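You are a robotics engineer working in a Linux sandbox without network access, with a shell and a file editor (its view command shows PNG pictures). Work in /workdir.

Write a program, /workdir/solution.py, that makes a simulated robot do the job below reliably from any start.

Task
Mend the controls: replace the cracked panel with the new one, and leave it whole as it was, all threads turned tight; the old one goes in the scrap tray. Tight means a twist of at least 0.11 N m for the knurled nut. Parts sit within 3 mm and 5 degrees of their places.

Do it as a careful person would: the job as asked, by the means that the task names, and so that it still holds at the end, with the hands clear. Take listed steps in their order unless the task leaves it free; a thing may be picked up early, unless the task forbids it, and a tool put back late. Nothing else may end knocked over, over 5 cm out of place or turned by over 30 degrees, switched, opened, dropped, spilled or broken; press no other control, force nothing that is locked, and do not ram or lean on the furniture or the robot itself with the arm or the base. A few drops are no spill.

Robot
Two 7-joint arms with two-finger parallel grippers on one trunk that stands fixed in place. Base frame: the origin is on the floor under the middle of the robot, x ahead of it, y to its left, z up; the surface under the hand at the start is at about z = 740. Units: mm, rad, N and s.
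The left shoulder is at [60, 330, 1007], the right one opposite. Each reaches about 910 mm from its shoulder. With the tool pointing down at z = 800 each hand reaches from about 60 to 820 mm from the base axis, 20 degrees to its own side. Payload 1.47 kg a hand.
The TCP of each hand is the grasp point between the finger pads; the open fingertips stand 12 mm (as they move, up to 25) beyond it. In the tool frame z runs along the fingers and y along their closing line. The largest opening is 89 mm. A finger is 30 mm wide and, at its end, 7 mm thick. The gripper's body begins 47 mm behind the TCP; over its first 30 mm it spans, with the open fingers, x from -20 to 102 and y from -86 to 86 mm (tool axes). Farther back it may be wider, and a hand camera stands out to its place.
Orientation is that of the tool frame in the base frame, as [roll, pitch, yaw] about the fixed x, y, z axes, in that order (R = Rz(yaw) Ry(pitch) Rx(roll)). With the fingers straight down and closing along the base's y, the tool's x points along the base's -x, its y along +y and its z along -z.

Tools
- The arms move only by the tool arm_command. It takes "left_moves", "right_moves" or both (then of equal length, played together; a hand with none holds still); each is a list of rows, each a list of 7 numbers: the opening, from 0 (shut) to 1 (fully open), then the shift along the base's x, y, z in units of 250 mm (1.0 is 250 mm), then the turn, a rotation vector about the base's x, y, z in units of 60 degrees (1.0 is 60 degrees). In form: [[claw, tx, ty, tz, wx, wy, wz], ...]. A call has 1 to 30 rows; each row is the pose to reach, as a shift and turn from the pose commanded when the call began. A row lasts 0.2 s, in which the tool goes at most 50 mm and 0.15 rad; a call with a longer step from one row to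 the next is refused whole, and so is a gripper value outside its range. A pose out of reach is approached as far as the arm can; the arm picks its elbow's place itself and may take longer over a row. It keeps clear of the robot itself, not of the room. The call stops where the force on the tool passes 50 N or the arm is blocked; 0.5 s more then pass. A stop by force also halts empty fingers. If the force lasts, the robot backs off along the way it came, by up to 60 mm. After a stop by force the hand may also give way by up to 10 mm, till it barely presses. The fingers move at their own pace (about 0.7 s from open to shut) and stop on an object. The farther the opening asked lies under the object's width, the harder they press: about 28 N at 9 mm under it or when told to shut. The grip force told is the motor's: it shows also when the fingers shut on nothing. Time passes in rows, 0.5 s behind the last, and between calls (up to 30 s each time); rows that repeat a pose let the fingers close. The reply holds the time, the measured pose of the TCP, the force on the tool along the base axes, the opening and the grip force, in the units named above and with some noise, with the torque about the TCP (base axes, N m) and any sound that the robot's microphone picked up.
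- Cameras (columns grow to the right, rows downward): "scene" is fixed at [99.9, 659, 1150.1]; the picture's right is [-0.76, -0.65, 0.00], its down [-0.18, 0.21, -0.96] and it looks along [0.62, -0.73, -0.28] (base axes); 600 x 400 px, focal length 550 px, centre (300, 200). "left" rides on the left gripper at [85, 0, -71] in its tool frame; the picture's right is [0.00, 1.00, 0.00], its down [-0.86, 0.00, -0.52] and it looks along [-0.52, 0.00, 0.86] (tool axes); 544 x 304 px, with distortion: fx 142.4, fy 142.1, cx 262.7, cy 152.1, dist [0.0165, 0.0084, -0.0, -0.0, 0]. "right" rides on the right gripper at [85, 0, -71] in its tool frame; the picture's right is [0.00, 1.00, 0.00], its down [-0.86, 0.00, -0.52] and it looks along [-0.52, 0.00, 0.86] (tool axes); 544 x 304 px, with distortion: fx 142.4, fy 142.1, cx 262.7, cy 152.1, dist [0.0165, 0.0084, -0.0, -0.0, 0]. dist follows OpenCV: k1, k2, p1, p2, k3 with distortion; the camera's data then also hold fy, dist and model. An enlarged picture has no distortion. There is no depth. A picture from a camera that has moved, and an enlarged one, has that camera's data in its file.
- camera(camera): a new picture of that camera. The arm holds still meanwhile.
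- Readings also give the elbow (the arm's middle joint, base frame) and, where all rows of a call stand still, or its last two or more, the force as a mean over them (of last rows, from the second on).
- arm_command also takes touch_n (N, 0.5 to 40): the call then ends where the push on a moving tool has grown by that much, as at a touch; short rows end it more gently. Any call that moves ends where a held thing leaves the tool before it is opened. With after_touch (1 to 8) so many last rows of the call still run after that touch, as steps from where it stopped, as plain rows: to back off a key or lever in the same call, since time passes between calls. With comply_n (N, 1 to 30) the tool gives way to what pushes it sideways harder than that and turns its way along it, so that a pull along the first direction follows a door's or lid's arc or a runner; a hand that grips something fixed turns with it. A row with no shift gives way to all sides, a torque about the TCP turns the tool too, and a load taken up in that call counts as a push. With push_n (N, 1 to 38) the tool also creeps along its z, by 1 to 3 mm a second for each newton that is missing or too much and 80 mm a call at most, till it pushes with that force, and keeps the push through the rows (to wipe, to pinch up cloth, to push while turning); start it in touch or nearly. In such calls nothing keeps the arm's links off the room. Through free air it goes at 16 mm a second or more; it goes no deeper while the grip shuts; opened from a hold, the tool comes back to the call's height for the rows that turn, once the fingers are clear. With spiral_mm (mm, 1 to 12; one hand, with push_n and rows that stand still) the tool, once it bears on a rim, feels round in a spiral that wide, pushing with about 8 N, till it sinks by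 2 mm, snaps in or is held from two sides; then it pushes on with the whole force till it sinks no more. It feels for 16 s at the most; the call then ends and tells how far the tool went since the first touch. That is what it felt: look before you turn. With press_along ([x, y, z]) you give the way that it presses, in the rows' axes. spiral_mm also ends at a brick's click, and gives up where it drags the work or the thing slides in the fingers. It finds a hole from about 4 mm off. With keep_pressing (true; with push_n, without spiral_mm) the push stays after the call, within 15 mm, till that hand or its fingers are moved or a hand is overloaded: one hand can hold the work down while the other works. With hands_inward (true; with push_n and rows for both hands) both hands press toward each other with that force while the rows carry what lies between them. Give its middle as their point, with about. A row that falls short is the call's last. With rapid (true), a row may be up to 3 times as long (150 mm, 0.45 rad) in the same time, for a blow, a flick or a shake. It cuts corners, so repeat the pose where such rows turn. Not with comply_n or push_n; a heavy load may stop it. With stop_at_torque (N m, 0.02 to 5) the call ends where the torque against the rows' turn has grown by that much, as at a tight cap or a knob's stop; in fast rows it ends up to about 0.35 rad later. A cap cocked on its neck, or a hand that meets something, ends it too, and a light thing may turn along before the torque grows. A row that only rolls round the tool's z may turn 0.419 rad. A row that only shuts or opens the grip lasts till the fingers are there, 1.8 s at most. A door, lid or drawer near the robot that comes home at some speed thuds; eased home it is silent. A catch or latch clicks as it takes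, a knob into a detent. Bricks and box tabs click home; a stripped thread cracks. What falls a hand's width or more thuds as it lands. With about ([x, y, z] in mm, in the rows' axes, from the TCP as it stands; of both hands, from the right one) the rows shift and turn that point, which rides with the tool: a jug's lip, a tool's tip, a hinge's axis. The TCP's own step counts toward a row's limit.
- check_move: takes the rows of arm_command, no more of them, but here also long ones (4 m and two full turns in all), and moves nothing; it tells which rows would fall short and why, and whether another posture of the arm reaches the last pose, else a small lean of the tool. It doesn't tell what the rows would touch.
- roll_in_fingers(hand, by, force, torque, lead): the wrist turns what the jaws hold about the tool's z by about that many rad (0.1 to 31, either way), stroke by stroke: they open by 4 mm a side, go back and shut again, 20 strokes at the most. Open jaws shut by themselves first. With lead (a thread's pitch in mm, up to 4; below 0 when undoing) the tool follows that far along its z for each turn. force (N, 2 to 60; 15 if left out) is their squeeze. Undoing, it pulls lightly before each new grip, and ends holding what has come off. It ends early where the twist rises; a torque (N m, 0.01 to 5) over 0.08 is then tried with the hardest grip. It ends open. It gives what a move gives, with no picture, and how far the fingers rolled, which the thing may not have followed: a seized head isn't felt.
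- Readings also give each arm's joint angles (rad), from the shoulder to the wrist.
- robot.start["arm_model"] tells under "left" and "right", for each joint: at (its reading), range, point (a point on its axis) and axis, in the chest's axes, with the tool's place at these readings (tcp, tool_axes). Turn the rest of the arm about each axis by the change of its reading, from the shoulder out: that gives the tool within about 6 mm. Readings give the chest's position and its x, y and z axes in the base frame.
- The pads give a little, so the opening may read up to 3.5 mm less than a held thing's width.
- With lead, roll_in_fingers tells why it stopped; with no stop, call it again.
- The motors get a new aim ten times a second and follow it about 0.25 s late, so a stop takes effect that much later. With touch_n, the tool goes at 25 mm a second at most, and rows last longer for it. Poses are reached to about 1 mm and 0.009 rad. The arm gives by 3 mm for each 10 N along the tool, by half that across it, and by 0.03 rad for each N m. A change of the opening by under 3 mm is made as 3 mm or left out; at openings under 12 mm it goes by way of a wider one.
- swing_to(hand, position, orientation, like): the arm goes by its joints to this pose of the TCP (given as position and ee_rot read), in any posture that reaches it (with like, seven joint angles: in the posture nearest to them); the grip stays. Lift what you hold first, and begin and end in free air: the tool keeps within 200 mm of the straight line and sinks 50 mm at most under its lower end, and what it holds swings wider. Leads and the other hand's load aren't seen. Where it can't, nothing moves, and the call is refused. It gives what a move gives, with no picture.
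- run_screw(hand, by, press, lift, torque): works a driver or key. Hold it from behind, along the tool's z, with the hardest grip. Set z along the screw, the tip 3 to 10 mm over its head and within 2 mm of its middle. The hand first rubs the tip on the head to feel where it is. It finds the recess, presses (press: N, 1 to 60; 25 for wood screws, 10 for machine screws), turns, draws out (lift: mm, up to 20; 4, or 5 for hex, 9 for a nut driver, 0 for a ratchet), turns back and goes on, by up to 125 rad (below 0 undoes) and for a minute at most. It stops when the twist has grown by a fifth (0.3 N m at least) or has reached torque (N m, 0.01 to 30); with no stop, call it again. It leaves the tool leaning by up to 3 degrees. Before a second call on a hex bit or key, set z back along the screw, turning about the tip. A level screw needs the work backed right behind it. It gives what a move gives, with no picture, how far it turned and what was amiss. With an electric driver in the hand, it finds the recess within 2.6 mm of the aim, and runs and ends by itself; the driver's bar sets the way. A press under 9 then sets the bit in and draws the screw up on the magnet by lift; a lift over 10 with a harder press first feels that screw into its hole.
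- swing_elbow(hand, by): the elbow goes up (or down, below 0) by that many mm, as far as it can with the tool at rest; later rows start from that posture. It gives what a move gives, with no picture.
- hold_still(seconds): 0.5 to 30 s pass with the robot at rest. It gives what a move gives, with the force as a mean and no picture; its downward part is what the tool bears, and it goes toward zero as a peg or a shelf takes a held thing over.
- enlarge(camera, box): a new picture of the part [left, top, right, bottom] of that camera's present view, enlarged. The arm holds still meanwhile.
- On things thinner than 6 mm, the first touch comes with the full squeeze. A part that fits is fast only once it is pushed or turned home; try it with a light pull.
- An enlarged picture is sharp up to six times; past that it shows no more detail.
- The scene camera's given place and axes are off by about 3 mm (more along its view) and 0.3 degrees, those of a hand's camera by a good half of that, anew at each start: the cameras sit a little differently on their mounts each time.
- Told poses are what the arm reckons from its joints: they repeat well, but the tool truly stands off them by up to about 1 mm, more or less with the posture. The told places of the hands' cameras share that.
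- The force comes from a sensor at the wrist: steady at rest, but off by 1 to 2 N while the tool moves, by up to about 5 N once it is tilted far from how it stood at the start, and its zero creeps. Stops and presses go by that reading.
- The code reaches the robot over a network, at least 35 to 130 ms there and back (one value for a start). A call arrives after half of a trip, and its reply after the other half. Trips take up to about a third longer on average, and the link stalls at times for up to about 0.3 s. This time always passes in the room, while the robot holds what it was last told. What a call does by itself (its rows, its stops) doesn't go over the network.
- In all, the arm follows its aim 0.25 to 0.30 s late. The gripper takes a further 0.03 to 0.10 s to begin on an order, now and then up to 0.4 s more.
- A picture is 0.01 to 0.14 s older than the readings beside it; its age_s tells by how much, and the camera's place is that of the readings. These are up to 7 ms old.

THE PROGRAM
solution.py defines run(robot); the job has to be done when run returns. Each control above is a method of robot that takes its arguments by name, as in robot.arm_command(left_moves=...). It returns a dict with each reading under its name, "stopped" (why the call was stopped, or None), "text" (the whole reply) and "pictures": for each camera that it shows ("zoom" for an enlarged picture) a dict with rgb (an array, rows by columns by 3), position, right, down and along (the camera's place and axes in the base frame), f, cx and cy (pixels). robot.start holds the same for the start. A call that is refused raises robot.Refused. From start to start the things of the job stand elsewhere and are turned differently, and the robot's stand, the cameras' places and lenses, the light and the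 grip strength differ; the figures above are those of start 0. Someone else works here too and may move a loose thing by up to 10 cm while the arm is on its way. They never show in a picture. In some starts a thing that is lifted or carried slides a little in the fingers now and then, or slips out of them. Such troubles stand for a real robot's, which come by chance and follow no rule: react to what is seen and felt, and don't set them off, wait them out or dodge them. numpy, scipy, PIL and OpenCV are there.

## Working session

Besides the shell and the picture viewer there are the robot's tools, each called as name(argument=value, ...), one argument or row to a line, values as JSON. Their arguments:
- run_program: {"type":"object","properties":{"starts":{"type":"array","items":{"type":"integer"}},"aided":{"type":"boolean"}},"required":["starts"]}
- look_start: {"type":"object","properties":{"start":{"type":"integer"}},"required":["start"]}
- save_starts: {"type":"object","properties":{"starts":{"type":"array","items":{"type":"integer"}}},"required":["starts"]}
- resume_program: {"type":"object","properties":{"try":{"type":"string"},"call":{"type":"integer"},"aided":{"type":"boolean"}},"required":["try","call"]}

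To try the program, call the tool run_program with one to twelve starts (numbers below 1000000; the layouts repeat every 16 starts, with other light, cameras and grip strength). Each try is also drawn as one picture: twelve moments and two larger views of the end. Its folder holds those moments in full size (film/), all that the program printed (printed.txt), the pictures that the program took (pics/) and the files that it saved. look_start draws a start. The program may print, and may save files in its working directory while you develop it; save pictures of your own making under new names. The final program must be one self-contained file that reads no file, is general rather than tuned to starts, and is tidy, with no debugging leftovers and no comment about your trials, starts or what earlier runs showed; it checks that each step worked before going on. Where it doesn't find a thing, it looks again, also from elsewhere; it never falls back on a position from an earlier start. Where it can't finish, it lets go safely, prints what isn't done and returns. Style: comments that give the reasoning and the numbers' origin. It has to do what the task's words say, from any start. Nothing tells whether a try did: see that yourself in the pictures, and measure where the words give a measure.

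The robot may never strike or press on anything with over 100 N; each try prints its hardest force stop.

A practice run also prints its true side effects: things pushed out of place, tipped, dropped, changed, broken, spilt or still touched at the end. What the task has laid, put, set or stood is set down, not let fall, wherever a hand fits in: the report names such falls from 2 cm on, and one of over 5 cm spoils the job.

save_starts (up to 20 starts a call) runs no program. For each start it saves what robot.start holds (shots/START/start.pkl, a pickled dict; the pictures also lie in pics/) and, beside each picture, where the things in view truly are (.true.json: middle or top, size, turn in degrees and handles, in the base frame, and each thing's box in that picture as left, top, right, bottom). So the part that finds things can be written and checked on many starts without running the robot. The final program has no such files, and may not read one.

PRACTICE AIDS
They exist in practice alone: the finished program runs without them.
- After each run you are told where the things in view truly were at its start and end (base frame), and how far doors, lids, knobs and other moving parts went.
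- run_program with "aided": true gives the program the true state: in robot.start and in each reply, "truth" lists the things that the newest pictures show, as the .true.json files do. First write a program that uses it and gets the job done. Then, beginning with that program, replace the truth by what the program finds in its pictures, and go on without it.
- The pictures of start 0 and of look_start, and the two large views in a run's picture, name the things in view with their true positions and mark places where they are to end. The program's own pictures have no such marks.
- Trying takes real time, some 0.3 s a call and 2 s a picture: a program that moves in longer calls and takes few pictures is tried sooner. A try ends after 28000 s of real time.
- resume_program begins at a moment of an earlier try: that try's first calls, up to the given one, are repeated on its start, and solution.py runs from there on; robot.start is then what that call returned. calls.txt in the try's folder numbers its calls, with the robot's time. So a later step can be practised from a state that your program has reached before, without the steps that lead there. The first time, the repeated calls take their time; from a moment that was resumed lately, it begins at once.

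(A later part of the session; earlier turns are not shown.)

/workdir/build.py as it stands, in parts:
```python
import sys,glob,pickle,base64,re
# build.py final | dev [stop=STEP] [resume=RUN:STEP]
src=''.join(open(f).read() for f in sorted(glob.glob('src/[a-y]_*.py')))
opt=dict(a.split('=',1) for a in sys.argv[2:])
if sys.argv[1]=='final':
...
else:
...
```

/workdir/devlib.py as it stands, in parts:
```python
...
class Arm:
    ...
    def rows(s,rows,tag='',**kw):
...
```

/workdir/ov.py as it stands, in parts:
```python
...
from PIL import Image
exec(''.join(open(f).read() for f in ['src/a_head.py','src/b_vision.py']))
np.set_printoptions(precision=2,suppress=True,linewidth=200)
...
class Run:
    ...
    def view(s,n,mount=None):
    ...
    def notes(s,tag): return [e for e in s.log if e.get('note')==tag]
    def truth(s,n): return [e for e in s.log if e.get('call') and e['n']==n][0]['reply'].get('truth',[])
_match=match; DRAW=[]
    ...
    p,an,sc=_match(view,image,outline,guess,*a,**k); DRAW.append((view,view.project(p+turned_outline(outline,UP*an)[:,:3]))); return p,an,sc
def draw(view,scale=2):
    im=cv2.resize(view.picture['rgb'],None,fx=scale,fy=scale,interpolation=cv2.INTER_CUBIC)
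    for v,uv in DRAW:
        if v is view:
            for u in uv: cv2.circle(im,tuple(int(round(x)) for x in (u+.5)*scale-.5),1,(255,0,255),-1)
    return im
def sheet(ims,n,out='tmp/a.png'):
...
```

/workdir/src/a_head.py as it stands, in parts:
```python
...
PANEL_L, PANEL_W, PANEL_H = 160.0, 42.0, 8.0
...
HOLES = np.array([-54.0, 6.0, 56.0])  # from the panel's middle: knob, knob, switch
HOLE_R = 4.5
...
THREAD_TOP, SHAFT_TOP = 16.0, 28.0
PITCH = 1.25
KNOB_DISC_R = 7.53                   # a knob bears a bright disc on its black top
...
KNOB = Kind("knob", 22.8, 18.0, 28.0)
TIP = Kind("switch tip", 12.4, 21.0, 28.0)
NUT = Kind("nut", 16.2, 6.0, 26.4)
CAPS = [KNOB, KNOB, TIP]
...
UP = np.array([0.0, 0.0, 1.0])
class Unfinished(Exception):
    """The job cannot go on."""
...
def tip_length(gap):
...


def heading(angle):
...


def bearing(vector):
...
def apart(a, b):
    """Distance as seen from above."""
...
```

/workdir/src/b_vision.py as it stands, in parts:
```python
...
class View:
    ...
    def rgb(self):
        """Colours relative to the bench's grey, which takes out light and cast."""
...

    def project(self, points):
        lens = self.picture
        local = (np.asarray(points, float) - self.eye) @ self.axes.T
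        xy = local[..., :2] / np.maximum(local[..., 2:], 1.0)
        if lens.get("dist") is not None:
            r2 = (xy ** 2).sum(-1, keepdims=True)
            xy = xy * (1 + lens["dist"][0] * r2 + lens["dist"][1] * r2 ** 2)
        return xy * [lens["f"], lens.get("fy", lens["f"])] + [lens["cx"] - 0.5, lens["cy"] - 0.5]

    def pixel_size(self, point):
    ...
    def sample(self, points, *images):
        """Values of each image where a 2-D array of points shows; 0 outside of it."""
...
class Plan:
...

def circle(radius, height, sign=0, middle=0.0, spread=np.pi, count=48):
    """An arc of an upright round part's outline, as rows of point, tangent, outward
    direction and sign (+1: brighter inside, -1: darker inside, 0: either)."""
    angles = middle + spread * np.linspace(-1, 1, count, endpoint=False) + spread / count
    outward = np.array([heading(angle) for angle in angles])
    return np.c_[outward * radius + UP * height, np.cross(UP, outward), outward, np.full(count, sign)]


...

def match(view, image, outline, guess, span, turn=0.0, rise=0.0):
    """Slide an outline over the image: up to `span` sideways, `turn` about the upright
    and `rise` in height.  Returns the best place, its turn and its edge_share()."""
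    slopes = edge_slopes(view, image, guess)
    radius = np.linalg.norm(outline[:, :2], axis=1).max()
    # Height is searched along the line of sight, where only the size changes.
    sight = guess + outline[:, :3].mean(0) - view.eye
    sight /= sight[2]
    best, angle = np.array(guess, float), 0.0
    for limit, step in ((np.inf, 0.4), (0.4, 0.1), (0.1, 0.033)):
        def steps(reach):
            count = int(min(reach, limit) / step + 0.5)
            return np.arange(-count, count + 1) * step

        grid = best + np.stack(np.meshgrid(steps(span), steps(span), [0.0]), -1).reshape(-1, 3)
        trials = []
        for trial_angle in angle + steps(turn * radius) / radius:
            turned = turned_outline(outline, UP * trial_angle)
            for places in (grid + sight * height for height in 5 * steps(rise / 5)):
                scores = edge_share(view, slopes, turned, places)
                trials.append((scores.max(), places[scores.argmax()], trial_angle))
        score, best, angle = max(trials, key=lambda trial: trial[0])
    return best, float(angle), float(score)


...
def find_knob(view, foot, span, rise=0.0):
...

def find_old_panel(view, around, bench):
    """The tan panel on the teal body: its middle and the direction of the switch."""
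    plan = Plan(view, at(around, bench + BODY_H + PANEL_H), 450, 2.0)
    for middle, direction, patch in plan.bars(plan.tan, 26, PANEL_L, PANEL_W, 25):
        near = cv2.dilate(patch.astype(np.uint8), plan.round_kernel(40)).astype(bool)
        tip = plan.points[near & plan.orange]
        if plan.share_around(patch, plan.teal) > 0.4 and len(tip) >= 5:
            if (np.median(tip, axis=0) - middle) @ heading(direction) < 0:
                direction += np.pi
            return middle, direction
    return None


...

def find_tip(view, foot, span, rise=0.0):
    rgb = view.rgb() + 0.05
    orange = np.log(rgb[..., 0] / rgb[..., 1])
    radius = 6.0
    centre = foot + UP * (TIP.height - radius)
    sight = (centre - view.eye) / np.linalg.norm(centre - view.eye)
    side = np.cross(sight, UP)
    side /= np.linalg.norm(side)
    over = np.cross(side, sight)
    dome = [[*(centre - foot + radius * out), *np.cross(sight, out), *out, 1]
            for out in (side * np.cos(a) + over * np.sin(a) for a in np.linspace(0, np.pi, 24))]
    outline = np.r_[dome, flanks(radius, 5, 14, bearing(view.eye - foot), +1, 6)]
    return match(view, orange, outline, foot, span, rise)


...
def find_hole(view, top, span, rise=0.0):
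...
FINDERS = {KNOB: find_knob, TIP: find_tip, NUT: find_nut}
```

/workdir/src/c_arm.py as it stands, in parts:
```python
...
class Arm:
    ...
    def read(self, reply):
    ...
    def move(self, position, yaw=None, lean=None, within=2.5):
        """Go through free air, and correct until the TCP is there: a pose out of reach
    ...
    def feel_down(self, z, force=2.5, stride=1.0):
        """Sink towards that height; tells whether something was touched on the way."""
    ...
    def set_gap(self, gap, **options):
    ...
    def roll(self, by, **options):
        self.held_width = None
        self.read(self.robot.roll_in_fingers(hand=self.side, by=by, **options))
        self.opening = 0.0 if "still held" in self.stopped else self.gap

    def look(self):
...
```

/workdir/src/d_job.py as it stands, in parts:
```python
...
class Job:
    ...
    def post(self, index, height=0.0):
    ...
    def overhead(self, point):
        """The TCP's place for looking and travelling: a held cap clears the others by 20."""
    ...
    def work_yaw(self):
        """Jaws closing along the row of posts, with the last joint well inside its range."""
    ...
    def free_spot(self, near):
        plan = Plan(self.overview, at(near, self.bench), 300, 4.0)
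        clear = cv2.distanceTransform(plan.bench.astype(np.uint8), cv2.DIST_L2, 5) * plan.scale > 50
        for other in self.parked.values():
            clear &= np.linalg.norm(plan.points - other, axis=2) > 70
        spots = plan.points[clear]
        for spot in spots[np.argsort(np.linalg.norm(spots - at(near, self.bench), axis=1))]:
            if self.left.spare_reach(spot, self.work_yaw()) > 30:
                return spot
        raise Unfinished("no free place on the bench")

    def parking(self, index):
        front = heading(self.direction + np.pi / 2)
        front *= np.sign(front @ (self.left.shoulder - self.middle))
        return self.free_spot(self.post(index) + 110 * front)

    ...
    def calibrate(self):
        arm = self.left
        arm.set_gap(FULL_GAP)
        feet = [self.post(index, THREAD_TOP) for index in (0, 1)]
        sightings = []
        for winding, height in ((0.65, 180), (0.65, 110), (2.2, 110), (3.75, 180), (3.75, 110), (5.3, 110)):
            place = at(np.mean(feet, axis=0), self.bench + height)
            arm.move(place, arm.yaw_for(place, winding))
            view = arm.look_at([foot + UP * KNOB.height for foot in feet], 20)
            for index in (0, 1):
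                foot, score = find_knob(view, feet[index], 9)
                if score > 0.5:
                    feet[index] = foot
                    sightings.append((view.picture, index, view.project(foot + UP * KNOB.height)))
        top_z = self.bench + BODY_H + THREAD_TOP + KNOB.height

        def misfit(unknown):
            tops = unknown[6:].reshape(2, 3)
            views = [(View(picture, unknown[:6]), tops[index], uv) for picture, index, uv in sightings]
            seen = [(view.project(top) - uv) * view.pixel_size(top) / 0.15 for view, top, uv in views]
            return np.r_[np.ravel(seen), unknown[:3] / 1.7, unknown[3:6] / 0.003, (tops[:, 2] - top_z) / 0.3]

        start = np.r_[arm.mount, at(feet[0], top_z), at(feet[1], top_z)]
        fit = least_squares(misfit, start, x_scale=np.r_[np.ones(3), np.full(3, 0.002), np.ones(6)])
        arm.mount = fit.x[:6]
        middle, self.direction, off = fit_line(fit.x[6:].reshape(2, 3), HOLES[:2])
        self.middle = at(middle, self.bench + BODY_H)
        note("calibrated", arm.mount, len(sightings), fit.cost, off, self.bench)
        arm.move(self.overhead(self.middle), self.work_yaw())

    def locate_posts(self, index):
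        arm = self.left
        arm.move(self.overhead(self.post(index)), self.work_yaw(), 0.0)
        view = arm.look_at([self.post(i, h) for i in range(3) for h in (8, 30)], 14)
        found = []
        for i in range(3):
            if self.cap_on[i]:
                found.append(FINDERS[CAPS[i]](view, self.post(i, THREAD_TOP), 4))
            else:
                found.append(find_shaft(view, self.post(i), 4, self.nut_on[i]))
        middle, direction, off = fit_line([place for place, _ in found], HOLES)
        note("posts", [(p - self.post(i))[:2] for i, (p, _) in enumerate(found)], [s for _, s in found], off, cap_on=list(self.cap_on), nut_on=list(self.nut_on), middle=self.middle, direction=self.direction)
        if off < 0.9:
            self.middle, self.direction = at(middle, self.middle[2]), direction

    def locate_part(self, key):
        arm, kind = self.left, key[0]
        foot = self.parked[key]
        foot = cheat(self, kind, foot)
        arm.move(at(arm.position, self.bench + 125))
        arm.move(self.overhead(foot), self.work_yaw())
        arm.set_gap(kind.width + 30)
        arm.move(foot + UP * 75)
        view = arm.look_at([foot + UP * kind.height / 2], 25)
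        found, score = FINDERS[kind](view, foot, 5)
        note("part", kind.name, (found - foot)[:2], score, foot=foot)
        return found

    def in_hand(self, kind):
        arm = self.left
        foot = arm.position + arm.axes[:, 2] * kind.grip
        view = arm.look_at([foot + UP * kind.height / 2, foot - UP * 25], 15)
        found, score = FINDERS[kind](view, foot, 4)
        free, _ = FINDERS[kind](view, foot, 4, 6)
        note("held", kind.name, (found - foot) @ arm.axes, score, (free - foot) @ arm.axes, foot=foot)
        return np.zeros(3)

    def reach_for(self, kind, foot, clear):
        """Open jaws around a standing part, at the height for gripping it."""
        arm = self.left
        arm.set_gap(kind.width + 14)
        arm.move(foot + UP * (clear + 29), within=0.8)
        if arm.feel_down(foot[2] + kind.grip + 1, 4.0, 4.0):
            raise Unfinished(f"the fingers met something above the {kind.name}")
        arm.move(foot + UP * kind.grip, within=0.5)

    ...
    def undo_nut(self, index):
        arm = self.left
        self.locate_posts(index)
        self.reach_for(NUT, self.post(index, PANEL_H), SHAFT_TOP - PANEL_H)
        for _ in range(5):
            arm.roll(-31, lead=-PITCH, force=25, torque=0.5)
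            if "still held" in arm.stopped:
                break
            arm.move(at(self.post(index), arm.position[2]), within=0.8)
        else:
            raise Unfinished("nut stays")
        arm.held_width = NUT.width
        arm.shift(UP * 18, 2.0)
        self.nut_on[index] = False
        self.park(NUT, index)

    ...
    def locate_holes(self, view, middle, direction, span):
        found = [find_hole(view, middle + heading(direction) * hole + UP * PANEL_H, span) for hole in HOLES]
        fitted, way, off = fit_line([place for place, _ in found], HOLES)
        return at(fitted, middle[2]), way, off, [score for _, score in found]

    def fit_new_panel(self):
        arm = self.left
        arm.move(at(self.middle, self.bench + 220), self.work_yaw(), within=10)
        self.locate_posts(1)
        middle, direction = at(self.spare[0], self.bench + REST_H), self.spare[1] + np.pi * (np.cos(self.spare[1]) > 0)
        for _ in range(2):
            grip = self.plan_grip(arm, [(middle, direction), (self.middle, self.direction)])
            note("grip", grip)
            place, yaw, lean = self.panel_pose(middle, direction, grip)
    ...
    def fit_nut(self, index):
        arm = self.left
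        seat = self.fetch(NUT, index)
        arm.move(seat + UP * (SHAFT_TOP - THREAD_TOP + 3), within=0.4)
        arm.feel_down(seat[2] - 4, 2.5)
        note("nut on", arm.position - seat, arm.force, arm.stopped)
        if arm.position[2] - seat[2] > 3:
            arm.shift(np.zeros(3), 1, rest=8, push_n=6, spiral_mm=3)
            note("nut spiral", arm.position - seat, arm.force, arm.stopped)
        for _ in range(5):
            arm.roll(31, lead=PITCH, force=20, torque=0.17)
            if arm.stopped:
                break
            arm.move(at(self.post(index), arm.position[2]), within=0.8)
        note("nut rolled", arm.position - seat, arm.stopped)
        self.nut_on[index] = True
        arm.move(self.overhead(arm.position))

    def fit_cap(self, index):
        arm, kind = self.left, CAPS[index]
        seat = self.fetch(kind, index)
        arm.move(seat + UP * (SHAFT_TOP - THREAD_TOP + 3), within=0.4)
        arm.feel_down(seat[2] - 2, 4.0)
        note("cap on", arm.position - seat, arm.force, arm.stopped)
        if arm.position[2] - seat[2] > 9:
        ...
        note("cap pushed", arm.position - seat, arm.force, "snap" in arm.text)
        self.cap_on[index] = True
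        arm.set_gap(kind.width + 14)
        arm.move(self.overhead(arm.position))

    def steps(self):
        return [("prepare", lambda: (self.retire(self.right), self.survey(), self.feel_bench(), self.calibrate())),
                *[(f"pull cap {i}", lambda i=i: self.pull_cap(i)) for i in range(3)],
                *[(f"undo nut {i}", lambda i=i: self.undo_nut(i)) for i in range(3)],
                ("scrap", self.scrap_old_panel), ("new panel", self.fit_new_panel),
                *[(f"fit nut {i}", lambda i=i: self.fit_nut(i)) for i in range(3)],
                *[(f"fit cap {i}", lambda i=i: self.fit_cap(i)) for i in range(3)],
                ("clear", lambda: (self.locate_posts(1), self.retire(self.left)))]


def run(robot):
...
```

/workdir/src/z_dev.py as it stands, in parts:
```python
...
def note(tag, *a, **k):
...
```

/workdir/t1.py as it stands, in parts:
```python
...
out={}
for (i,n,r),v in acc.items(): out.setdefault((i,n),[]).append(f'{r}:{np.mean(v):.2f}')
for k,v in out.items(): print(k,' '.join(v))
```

```bash
cd /workdir && python - <<'E'
s=open('src/b_vision.py').read()
a=s.index('def circle('); b=s.index('def find_old_panel'); c=s.index('def find_tip')
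head,mid=s[:a],s[b:c]
head=head.replace('''    def project(self''','''    def slopes(self, around):
        """Relative change of each colour per mm, along the columns and along the rows."""
        size = self.pixel_size(around)
        smooth = cv2.GaussianBlur(np.log(self.rgb() + 0.25), (0, 0), max(0.8, BLUR / size))
        return [np.ascontiguousarray(slope / size) for slope in np.gradient(smooth, axis=(1, 0))]

    def project(self''')
open('src/b_vision.py','w').write(head+mid.rstrip()+'\n')
open('src/bb_outline.py','w').write('''

# ---- Outlines: rows of point, tangent, outward direction and sign ---------------
# The sign is +1 where the inside is brighter, -1 where darker, and 0 where it may
# be either, as on metal.
def circle(radius, height, sign=0, middle=0.0, spread=np.pi, count=36):
    """An arc around the upright, `spread` to either side of the bearing `middle`."""
    angles = middle + spread * (np.arange(count) * 2 + 1 - count) / count
    outward = np.array([heading(angle) for angle in angles])
    return np.c_[outward * radius + UP * height, np.cross(UP, outward), outward, np.full(count, sign)]


def near_arc(radius, height, sight, count=14):
    return circle(radius, height, 0, bearing(-sight), 1.2, count)


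def far_arc(radius, height, sight, count=14):
    return circle(radius, height, 0, bearing(sight), 1.2, count)


def flanks(radius, low, high, sight, count=8):
    """The two straight edges that an upright cylinder shows."""
    sides = [heading(bearing(sight) + turn) for turn in (np.pi / 2, -np.pi / 2)]
    return np.array([[*(side * radius + UP * height), *UP, *side, 0]
                     for side in sides for height in np.linspace(low, high, count)])


def dome(radius, height, sight):
    """The upper half of what a ball with its centre at that height shows."""
    sight = sight / np.linalg.norm(sight)
    side = heading(bearing(sight) - np.pi / 2)
    outward = [side * np.cos(angle) + np.cross(side, sight) * np.sin(angle) for angle in np.linspace(0, np.pi, 24)]
    return np.array([[*(UP * height + radius * out), *np.cross(sight, out), *out, 0] for out in outward])


def placed(outline, shift, turn=np.zeros(3)):
    vectors = Rotation.from_rotvec(turn).apply(outline[:, :9].reshape(-1, 3)).reshape(-1, 9)
    return np.c_[vectors[:, :3] + shift, vectors[:, 3:], outline[:, 9]]


def part_outline(kind, sight):
    """A knob, tip or nut with its foot at the origin, seen along `sight`."""
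    if kind is KNOB:
        return np.r_[circle(KNOB_DISC_R, KNOB.height, +1), near_arc(11.2, 0.0, sight)]
    if kind is TIP:
        return np.r_[dome(6.0, TIP.height - 6.0, sight), flanks(6.0, 2, 13, sight, 6), near_arc(6.0, 0.0, sight)]
    return np.r_[circle(8.1, NUT.height), circle(4.1, NUT.height, count=24), near_arc(8.2, 0.0, sight, 18)]


def post_outline(index, sight, cap_on, nut_on):
    if cap_on:
        return placed(part_outline(CAPS[index], sight), UP * THREAD_TOP)
    radius = SHAFT_R[index]
    shaft = np.r_[circle(radius - 1.05, SHAFT_TOP, count=20), flanks(radius, 18, 26.5, sight),
                  circle(radius, SHAFT_TOP - 1, count=20)]
    if nut_on:
        top = PANEL_H + NUT.height
        return np.r_[shaft, circle(8.1, top, count=24), near_arc(4.1, top, sight, 10)]
    return np.r_[shaft, flanks(3.9, 9, 15, sight, 6), near_arc(4.0, PANEL_H, sight, 10)]


def rounded_box(length, width, radius, height):
    """The edge of a level rectangle with round corners, its length along x."""
    x, y = length / 2 - radius, width / 2 - radius
    corners = [placed(circle(radius, height, 0, np.arctan2(sy, sx), np.pi / 4, 8), [sx * x, sy * y, 0])
               for sx in (1, -1) for sy in (1, -1)]
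    sides = [[along, side * width / 2, height, 1, 0, 0, 0, side, 0, 0]
             for side in (1, -1) for along in np.linspace(-x, x, 20)]
    ends = [[end * length / 2, along, height, 0, 1, 0, end, 0, 0, 0]
            for end in (1, -1) for along in np.arange(-y, y, 4.0)]
    return np.concatenate(corners + [sides + ends])


def holes_outline():
    return np.concatenate([placed(circle(HOLE_R, PANEL_H, -1, count=28), [hole, 0, 0]) for hole in HOLES])


def edge_share(view, slopes, outline, places):
    """For each place, how much of the outline lies on edges that run its way (-1 to 1).

    Edges across the outline count against it, so that knurls and grain give nothing,
    and strength saturates, so that glints don't outvote shape.
    """
    points, tangents, outward, signs = outline[:, :3], outline[:, 3:6], outline[:, 6:9], outline[:, 9]
    there = places.mean(0) + points
    uv = view.project(there)
    along = view.project(there + 0.1 * tangents) - uv
    normals = along[:, ::-1] * [1, -1] / np.linalg.norm(along, axis=1, keepdims=True)
    normals *= np.sign(((view.project(there + 0.1 * outward) - uv) * normals).sum(1))[:, None]
    nu, nv = normals.T[..., None].astype(np.float32)
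    shares = []
    for batch in np.array_split(places, len(places) // 2000 + 1):
        du, dv = view.sample(batch[:, None] + points, *slopes)
        outwards, lengthwise = du * nu + dv * nv, du * nv - dv * nu
        edge, cross = (np.sqrt((values ** 2).mean(-1)) for values in (outwards, lengthwise))
        directed = np.where(signs == 0, edge, -signs * outwards.mean(-1))
        shares.append(((directed - CROSS * cross) / (np.hypot(edge, cross) + KNEE)).mean(1))
    return np.concatenate(shares)


def match(view, outline, guess, slides, hinge=np.zeros(3)):
    """Fit an outline whose origin is near `guess`.  It may shift by each vector of
    `slides` and turn by the rotation vector `hinge`, at the most and either way.

    Returns the origin's best place, the angle turned and the edge_share() there.
    """
    slopes = view.slopes(guess)
    pivot = outline[:, :3].mean(0)
    centred = placed(outline, -pivot)
    uv = view.project(guess + outline[:, :3])
    extremes = [placed(centred, slide) for slide in slides] + [placed(centred, 0.0, hinge)]
    # How far each freedom moves the outline in the picture, in mm: that sets its steps.
    travels = [np.linalg.norm(view.project(guess + pivot + extreme[:, :3]) - uv, axis=1).max()
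               * view.pixel_size(guess) + 1e-9 for extreme in extremes]
    best = np.zeros(len(travels))
    for window, step in ((np.inf, 0.45), (0.45, 0.15), (0.1, 0.05)):
        counts = [int(min(travel, window) / step + 0.5) for travel in travels]
        *shifts, turns = [share + np.arange(-count, count + 1) * step / travel
                          for share, count, travel in zip(best, counts, travels)]
        shifts = np.stack(np.meshgrid(*shifts), -1).reshape(-1, len(slides))
        places = guess + pivot + shifts @ np.array(slides)
        scores = np.array([edge_share(view, slopes, placed(centred, 0.0, turn * hinge), places) for turn in turns])
        turn, shift = np.unravel_index(scores.argmax(), scores.shape)
        best = np.r_[shifts[shift], turns[turn]]
    origin = places[shift] - Rotation.from_rotvec(best[-1] * hinge).apply(pivot)
    return origin, float(best[-1] * np.linalg.norm(hinge)), float(scores.max())


def level(span):
    return [np.array([span, 0.0, 0.0]), np.array([0.0, span, 0.0])]


BLUR, KNEE, CROSS = 0.25, 0.08, 1.0


def fit_line(places, stations):
    """Middle and direction of a line with these places at these stations along it,
    and the farthest that a place lies off."""
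    places, stations = np.array(places), np.array(stations)
    direction = bearing((stations - stations.mean()) @ places)
    middle = places.mean(0) - stations.mean() * heading(direction)
    misfit = max(apart(place, middle + station * heading(direction)) for place, station in zip(places, stations))
    return middle, direction, misfit


def find_part(view, kind, foot, span):
    found, _, score = match(view, part_outline(kind, foot - view.eye), foot, level(span))
    return found, score


def find_posts(view, middle, direction, cap_on, nut_on, span=4.0, turn=0.04):
    offsets = [heading(direction) * hole for hole in HOLES]
    outline = np.concatenate([placed(post_outline(i, middle + offset + UP * 22 - view.eye, cap_on[i], nut_on[i]), offset)
                              for i, offset in enumerate(offsets)])
    middle, turned, score = match(view, outline, middle, level(span), UP * turn)
    return middle, direction + turned, score


def find_held(view, kind, foot, axes):
    sight = foot + UP * kind.height / 2 - view.eye
    slides = [axes[:, 0] * 12, axes[:, 1] * 0.4, sight / np.linalg.norm(sight) * 8]
    return match(view, part_outline(kind, sight), foot, slides, axes[:, 1] * 0.5)
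''')
s=open('src/a_head.py').read()
s=s.replace('PITCH = 1.25','SHAFT_R = [2.95, 2.95, 2.2]\nPITCH = 1.25'); open('src/a_head.py','w').write(s)
s=open('ov.py').read()
s=s.replace("['src/a_head.py','src/b_vision.py']","['src/a_head.py','src/b_vision.py','src/bb_outline.py']")
a=s.index('def match'); b=s.index('def draw')
s=s[:a]+'''def match(view,outline,guess,slides,hinge=np.zeros(3)):
    p,an,sc=_match(view,outline,guess,slides,hinge); DRAW.append((view,view.project(placed(outline,p,hinge/(np.linalg.norm(hinge)+1e-9)*an)[:,:3]))); return p,an,sc
KINDS={k.name:k for k in (KNOB,TIP,NUT)}
def pose(R,n,side='left'):
    r=[e for e in R.log if e.get('call') and e['n']<=n and side+'_position' in e['reply']][-1]['reply']
    return np.array(r[side+'_position']),Rotation.from_euler('xyz',r[side+'_ee_rot']).as_matrix()
def nearest(R,n,name,p):
    T=[t for t in R.truth(n) if name in t['name'] and 'centre' in t]
    return min(T,key=lambda t:np.linalg.norm(t['centre']-p)) if T else None
'''+s[b:]
open('ov.py','w').write(s)
s=open('build.py').read().replace("src/[a-y]_*.py","src/[a-y]*_*.py"); open('build.py','w').write(s)
E
cat > t2.py <<'E'
from ov import *
import ov,time
runs=[Run(n.split('/')[1]) for n in sorted(glob.glob('runs/%s_start*'%(sys.argv[1] if len(sys.argv)>1 else '015')))]
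D=[(R,R.view(e['n']),e) for R in runs for e in R.notes('posts')]
for B,K,C in [(0.25,0.08,1),(0.25,0.2,1),(0.25,0.04,1),(0.25,0.08,0),(0.25,0.2,.5),(0.35,0.08,1),(0.18,0.15,1)]:
    ov.BLUR,ov.KNEE,ov.CROSS=B,K,C; E=[];S=[];W=[];t=time.time()
    for R,v,e in D:
        k=e['k']; m,d,sc=find_posts(v,k['middle'],k['direction'],k['cap_on'],k['nut_on'],3,0.015); S.append(sc); er=[]
        for i in range(3):
            p=m+heading(d)*HOLES[i]; q,_,s1=match(v,post_outline(i,p+UP*22-v.eye,k['cap_on'][i],k['nut_on'][i]),p,level(3)); er.append(apart(p,q))
        E.append(er)
        W.append(find_posts(v,k['middle']+heading(k['direction']+1)*8,k['direction'],k['cap_on'],k['nut_on'],3,0.015)[2])
    print(B,K,C,'single-vs-joint',np.percentile(E,[50,90,99,100]),'score',np.percentile(S,[0,10,50]),'wrong',np.percentile(W,[50,100]),round((time.time()-t)/len(D),2))
E
python t2.py
```

```text
0.25 0.08 1 single-vs-joint [0.19 0.46 1.32 2.33] score [0.38 0.45 0.54] wrong [0.08 0.17] 0.14
0.25 0.2 1 single-vs-joint [0.17 0.44 1.21 2.86] score [0.31 0.33 0.41] wrong [0.06 0.13] 0.15
0.25 0.04 1 single-vs-joint [0.19 0.46 1.32 2.31] score [0.43 0.51 0.6 ] wrong [0.09 0.18] 0.17
0.25 0.08 0 single-vs-joint [0.18 0.42 1.06 2.49] score [0.62 0.64 0.71] wrong [0.31 0.41] 0.18
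0.25 0.2 0.5 single-vs-joint [0.16 0.44 1.14 2.92] score [0.38 0.41 0.47] wrong [0.13 0.18] 0.19
0.35 0.08 1 single-vs-joint [0.16 0.47 1.59 2.42] score [0.38 0.43 0.52] wrong [0.08 0.16] 0.18
0.18 0.15 1 single-vs-joint [0.17 0.47 1.3  2.86] score [0.34 0.37 0.46] wrong [0.07 0.14] 0.17
```

```bash
cd /workdir && cat > t3.py <<'E'
from ov import *
import ov,time
runs=[Run(n.split('/')[1]) for n in sorted(glob.glob('runs/%s_start*'%(sys.argv[1] if len(sys.argv)>1 else '015')))]
ims=[]; acc={}; res={}
for R in runs:
    for e in R.notes('held'):
        kind=KINDS[e['a'][0]]; v=R.view(e['n']); P,A=pose(R,e['n']); foot=P+A[:,2]*kind.grip; t=time.time()
        f,an,sc=find_held(v,kind,foot,A); T=nearest(R,e['n'],kind.name.split()[-1],foot)
        c=f+Rotation.from_rotvec(A[:,1]*an).apply(UP*kind.height/2)
        res.setdefault(kind.name,[]).append([*((c-T['centre'])@A),np.degrees(an),T['tilt'],sc,time.time()-t])
        if abs(abs(np.degrees(an))-T['tilt'])>5 or T['tilt']>5: ims.append(draw(v,1)); print(R.name,e['n'],kind.name,np.array(res[kind.name][-1]))
        if kind is KNOB:
            sl=v.slopes(foot); f0=match(v,circle(7.53,18,1),foot,level(3))[0]; sg=foot-v.eye
            for r in np.arange(10.2,11.9,.2): acc.setdefault(('near0',round(r,1)),[]).append(edge_share(v,sl,near_arc(r,0,sg),f0[None])[0])
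            for h in (14,15,16,17,18):
              for r in np.arange(9,11.9,.4): acc.setdefault((f'far{h}',round(r,1)),[]).append(edge_share(v,sl,far_arc(r,h,sg),f0[None])[0])
    for e in R.notes('part'):
        kind=KINDS[e['a'][0]]; v=R.view(e['n']); f,sc=find_part(v,kind,e['k']['foot'],10); T=nearest(R,e['n'],kind.name.split()[-1],f)
        res.setdefault('bench '+kind.name,[]).append([*(f-T['centre'])[:2],sc,find_part(v,kind,f+[0,22,0],8)[1]])
for k,v in res.items(): print(k,len(v),'\n  med',np.median(v,0),'\n  min',np.min(v,0),'\n  max',np.max(v,0))
out={}
for (n,r),v in acc.items(): out.setdefault(n,[]).append(f'{r}:{np.mean(v):.2f}')
for k,v in out.items(): print(k,' '.join(v))
if ims: sheet(ims[:9],3)
E
python t3.py
```

```text
015_start9 204 nut [  2.72   0.03  -2.68 -10.97  15.     0.52   0.12]
knob 16 
  med [ 0.32  0.05 -0.02 -0.34  0.    0.85  0.12] 
  min [-0.6  -0.46 -0.81 -1.03  0.    0.83  0.12] 
  max [0.87 1.06 0.38 0.34 1.   0.86 0.14]
switch tip 8 
  med [ 0.33  0.28 -0.65  2.04  0.    0.81  0.08] 
  min [-1.44 -0.09 -3.23 -4.08  0.    0.79  0.07] 
  max [2.76 0.89 0.49 4.1  1.   0.84 0.09]
nut 24 
  med [ 1.31  0.12 -0.68 -2.45  1.    0.47  0.11] 
  min [ -0.8   -0.79  -4.14 -10.97   0.     0.39   0.11] 
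  max [ 4.52  0.88  0.81  3.76 15.    0.54  0.12]
bench nut 12 
  med [0.2  0.04 0.48 0.04] 
  min [-0.44 -0.76  0.46  0.03] 
  max [0.97 0.78 0.54 0.06]
bench knob 8 
  med [ 0.7  -0.26  0.83  0.04] 
  min [-0.3  -1.04  0.82  0.  ] 
  max [1.1  0.23 0.84 0.05]
bench switch tip 4 
  med [ 0.26 -0.1   0.78  0.04] 
  min [-0.46 -0.56  0.77  0.04] 
  max [0.88 0.14 0.79 0.06]
near0 10.2:0.23 10.4:0.34 10.6:0.48 10.8:0.60 11.0:0.65 11.2:0.66 11.4:0.60 11.6:0.47 11.8:0.29
far14 9.0:0.04 9.4:0.05 9.8:0.08 10.2:0.08 10.6:0.15 11.0:0.23 11.4:0.37 11.8:0.59
far15 9.0:0.13 9.4:0.17 9.8:0.24 10.2:0.42 10.6:0.45 11.0:0.51 11.4:0.68 11.8:0.59
far16 9.0:0.54 9.4:0.54 9.8:0.45 10.2:0.42 10.6:0.58 11.0:0.69 11.4:0.55 11.8:0.35
far17 9.0:0.44 9.4:0.24 9.8:0.73 10.2:0.79 10.6:0.60 11.0:0.24 11.4:0.01 11.8:-0.02
far18 9.0:0.76 9.4:0.78 9.8:0.59 10.2:0.04 10.6:0.01 11.0:0.01 11.4:-0.00 11.8:-0.02
```

```bash
cd /workdir && python - <<'E'
s=open('src/bb_outline.py').read()
s=s.replace("near_arc(11.2, 0.0, sight)]","near_arc(11.1, 0.0, sight),\n                     far_arc(10.1, 17.0, sight)]")
open('src/bb_outline.py','w').write(s)
s=open('src/d_job.py').read()
def sub(a,b,new):
    global s
    i=s.index(a); j=s.index(b,i); s=s[:i]+new+s[j:]
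s=s.replace("foot, score = find_knob(view, feet[index], 9)","foot, _, score = match(view, circle(KNOB_DISC_R, KNOB.height, +1), feet[index], level(9))")
sub("        found = []\n        for i in range(3):","    def locate_part",'''        middle, direction, score = find_posts(view, self.middle, self.direction, self.cap_on, self.nut_on)
        note("posts", (middle - self.middle)[:2], direction - self.direction, score, cap_on=list(self.cap_on), nut_on=list(self.nut_on), middle=self.middle, direction=self.direction)
        if score < 0.3:
            raise Unfinished("posts not seen")
        self.middle, self.direction = middle, direction
        return view

''')
s=s.replace("found, score = FINDERS[kind](view, foot, 5)","found, score = find_part(view, kind, foot, 12)")
sub("        found, score = FINDERS[kind](view, foot, 4)","    def reach_for",'''        found, _, score = match(view, part_outline(kind, foot - view.eye), foot, [arm.axes[:, 0] * 8, arm.axes[:, 1] * 0.5])
        free, tilt, free_score = find_held(view, kind, foot, arm.axes)
        note("held", kind.name, (found - foot) @ arm.axes, score, (free - foot) @ arm.axes, np.degrees(tilt), free_score, foot=foot)
        return arm.axes[:, 0] * ((found - foot) @ arm.axes[:, 0])

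''')
sub("        found = [find_hole(view","    def fit_new_panel",'''        middle, turned, score = match(view, placed(holes_outline(), 0.0, UP * direction), middle, level(span), UP * 0.06)
        return middle, direction + turned, 0, score

''')
s=s.replace("self.post(index) + 110 * front","self.post(index) + 135 * front")
s=s.replace('''        spots = plan.points[clear]
''','''        for index in range(3):
            clear &= np.linalg.norm((plan.points - self.post(index))[..., :2], axis=2) > 125
        spots = plan.points[clear]
''')
sub("        for _ in range(5):\n            arm.roll(31","        self.nut_on[index] = True",'''        arm.set_gap(NUT.width + 9)
        rolled = -2.0
        for _ in range(4):
            height = np.clip(THREAD_TOP - rolled * PITCH / (2 * np.pi), PANEL_H + 0.8, THREAD_TOP)
            arm.move(self.post(index, height + NUT.grip + 0.5), within=0.6)
            rolled += arm.roll(min(31, max(42 - rolled, 5)), lead=PITCH, force=20, torque=0.16)
            if arm.stopped:
                break
        note("nut rolled", arm.position - seat, rolled, arm.stopped)
        arm.move(self.post(index, PANEL_H + NUT.grip + 0.8), within=0.6)
        rolled = arm.roll(2, force=30, torque=0.16)
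        note("nut tight", arm.position - seat, rolled, arm.stopped)
''')
s=s.replace('''        self.cap_on[index] = True
        arm.set_gap(kind.width + 14)
        arm.move(self.overhead(arm.position))
''','''        self.cap_on[index] = True
        arm.set_gap(kind.width + 14)
        arm.move(self.overhead(arm.position))
        if True:
            top = self.post(index, THREAD_TOP + kind.height + tip_length(0))
            arm.set_gap(0)
            arm.move(top + UP * 14, self.work_yaw(), within=0.8)
            arm.feel_down(top[2] - 4, 3.0)
            note("cap top", arm.position - top, arm.force, arm.stopped)
            if arm.position[2] - top[2] > 0.8:
                arm.shift(np.zeros(3), 1, rest=8, push_n=28, comply_n=2)
                note("cap pressed", arm.position - top, arm.force, "snap" in arm.text)
            arm.move(self.overhead(arm.position))
''')
open('src/d_job.py','w').write(s)
s=open('src/c_arm.py').read()
s=s.replace('''        self.read(self.robot.roll_in_fingers(hand=self.side, by=by, **options))
        self.opening = 0.0 if "still held" in self.stopped else self.gap
''','''        reply = self.read(self.robot.roll_in_fingers(hand=self.side, by=float(by), **options))
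        self.opening = 0.0 if "still held" in self.stopped else self.gap
        return abs(float(reply["fingers rolled"]))
''')
open('src/c_arm.py','w').write(s)
E
python build.py dev
```

```text
966 lines
```

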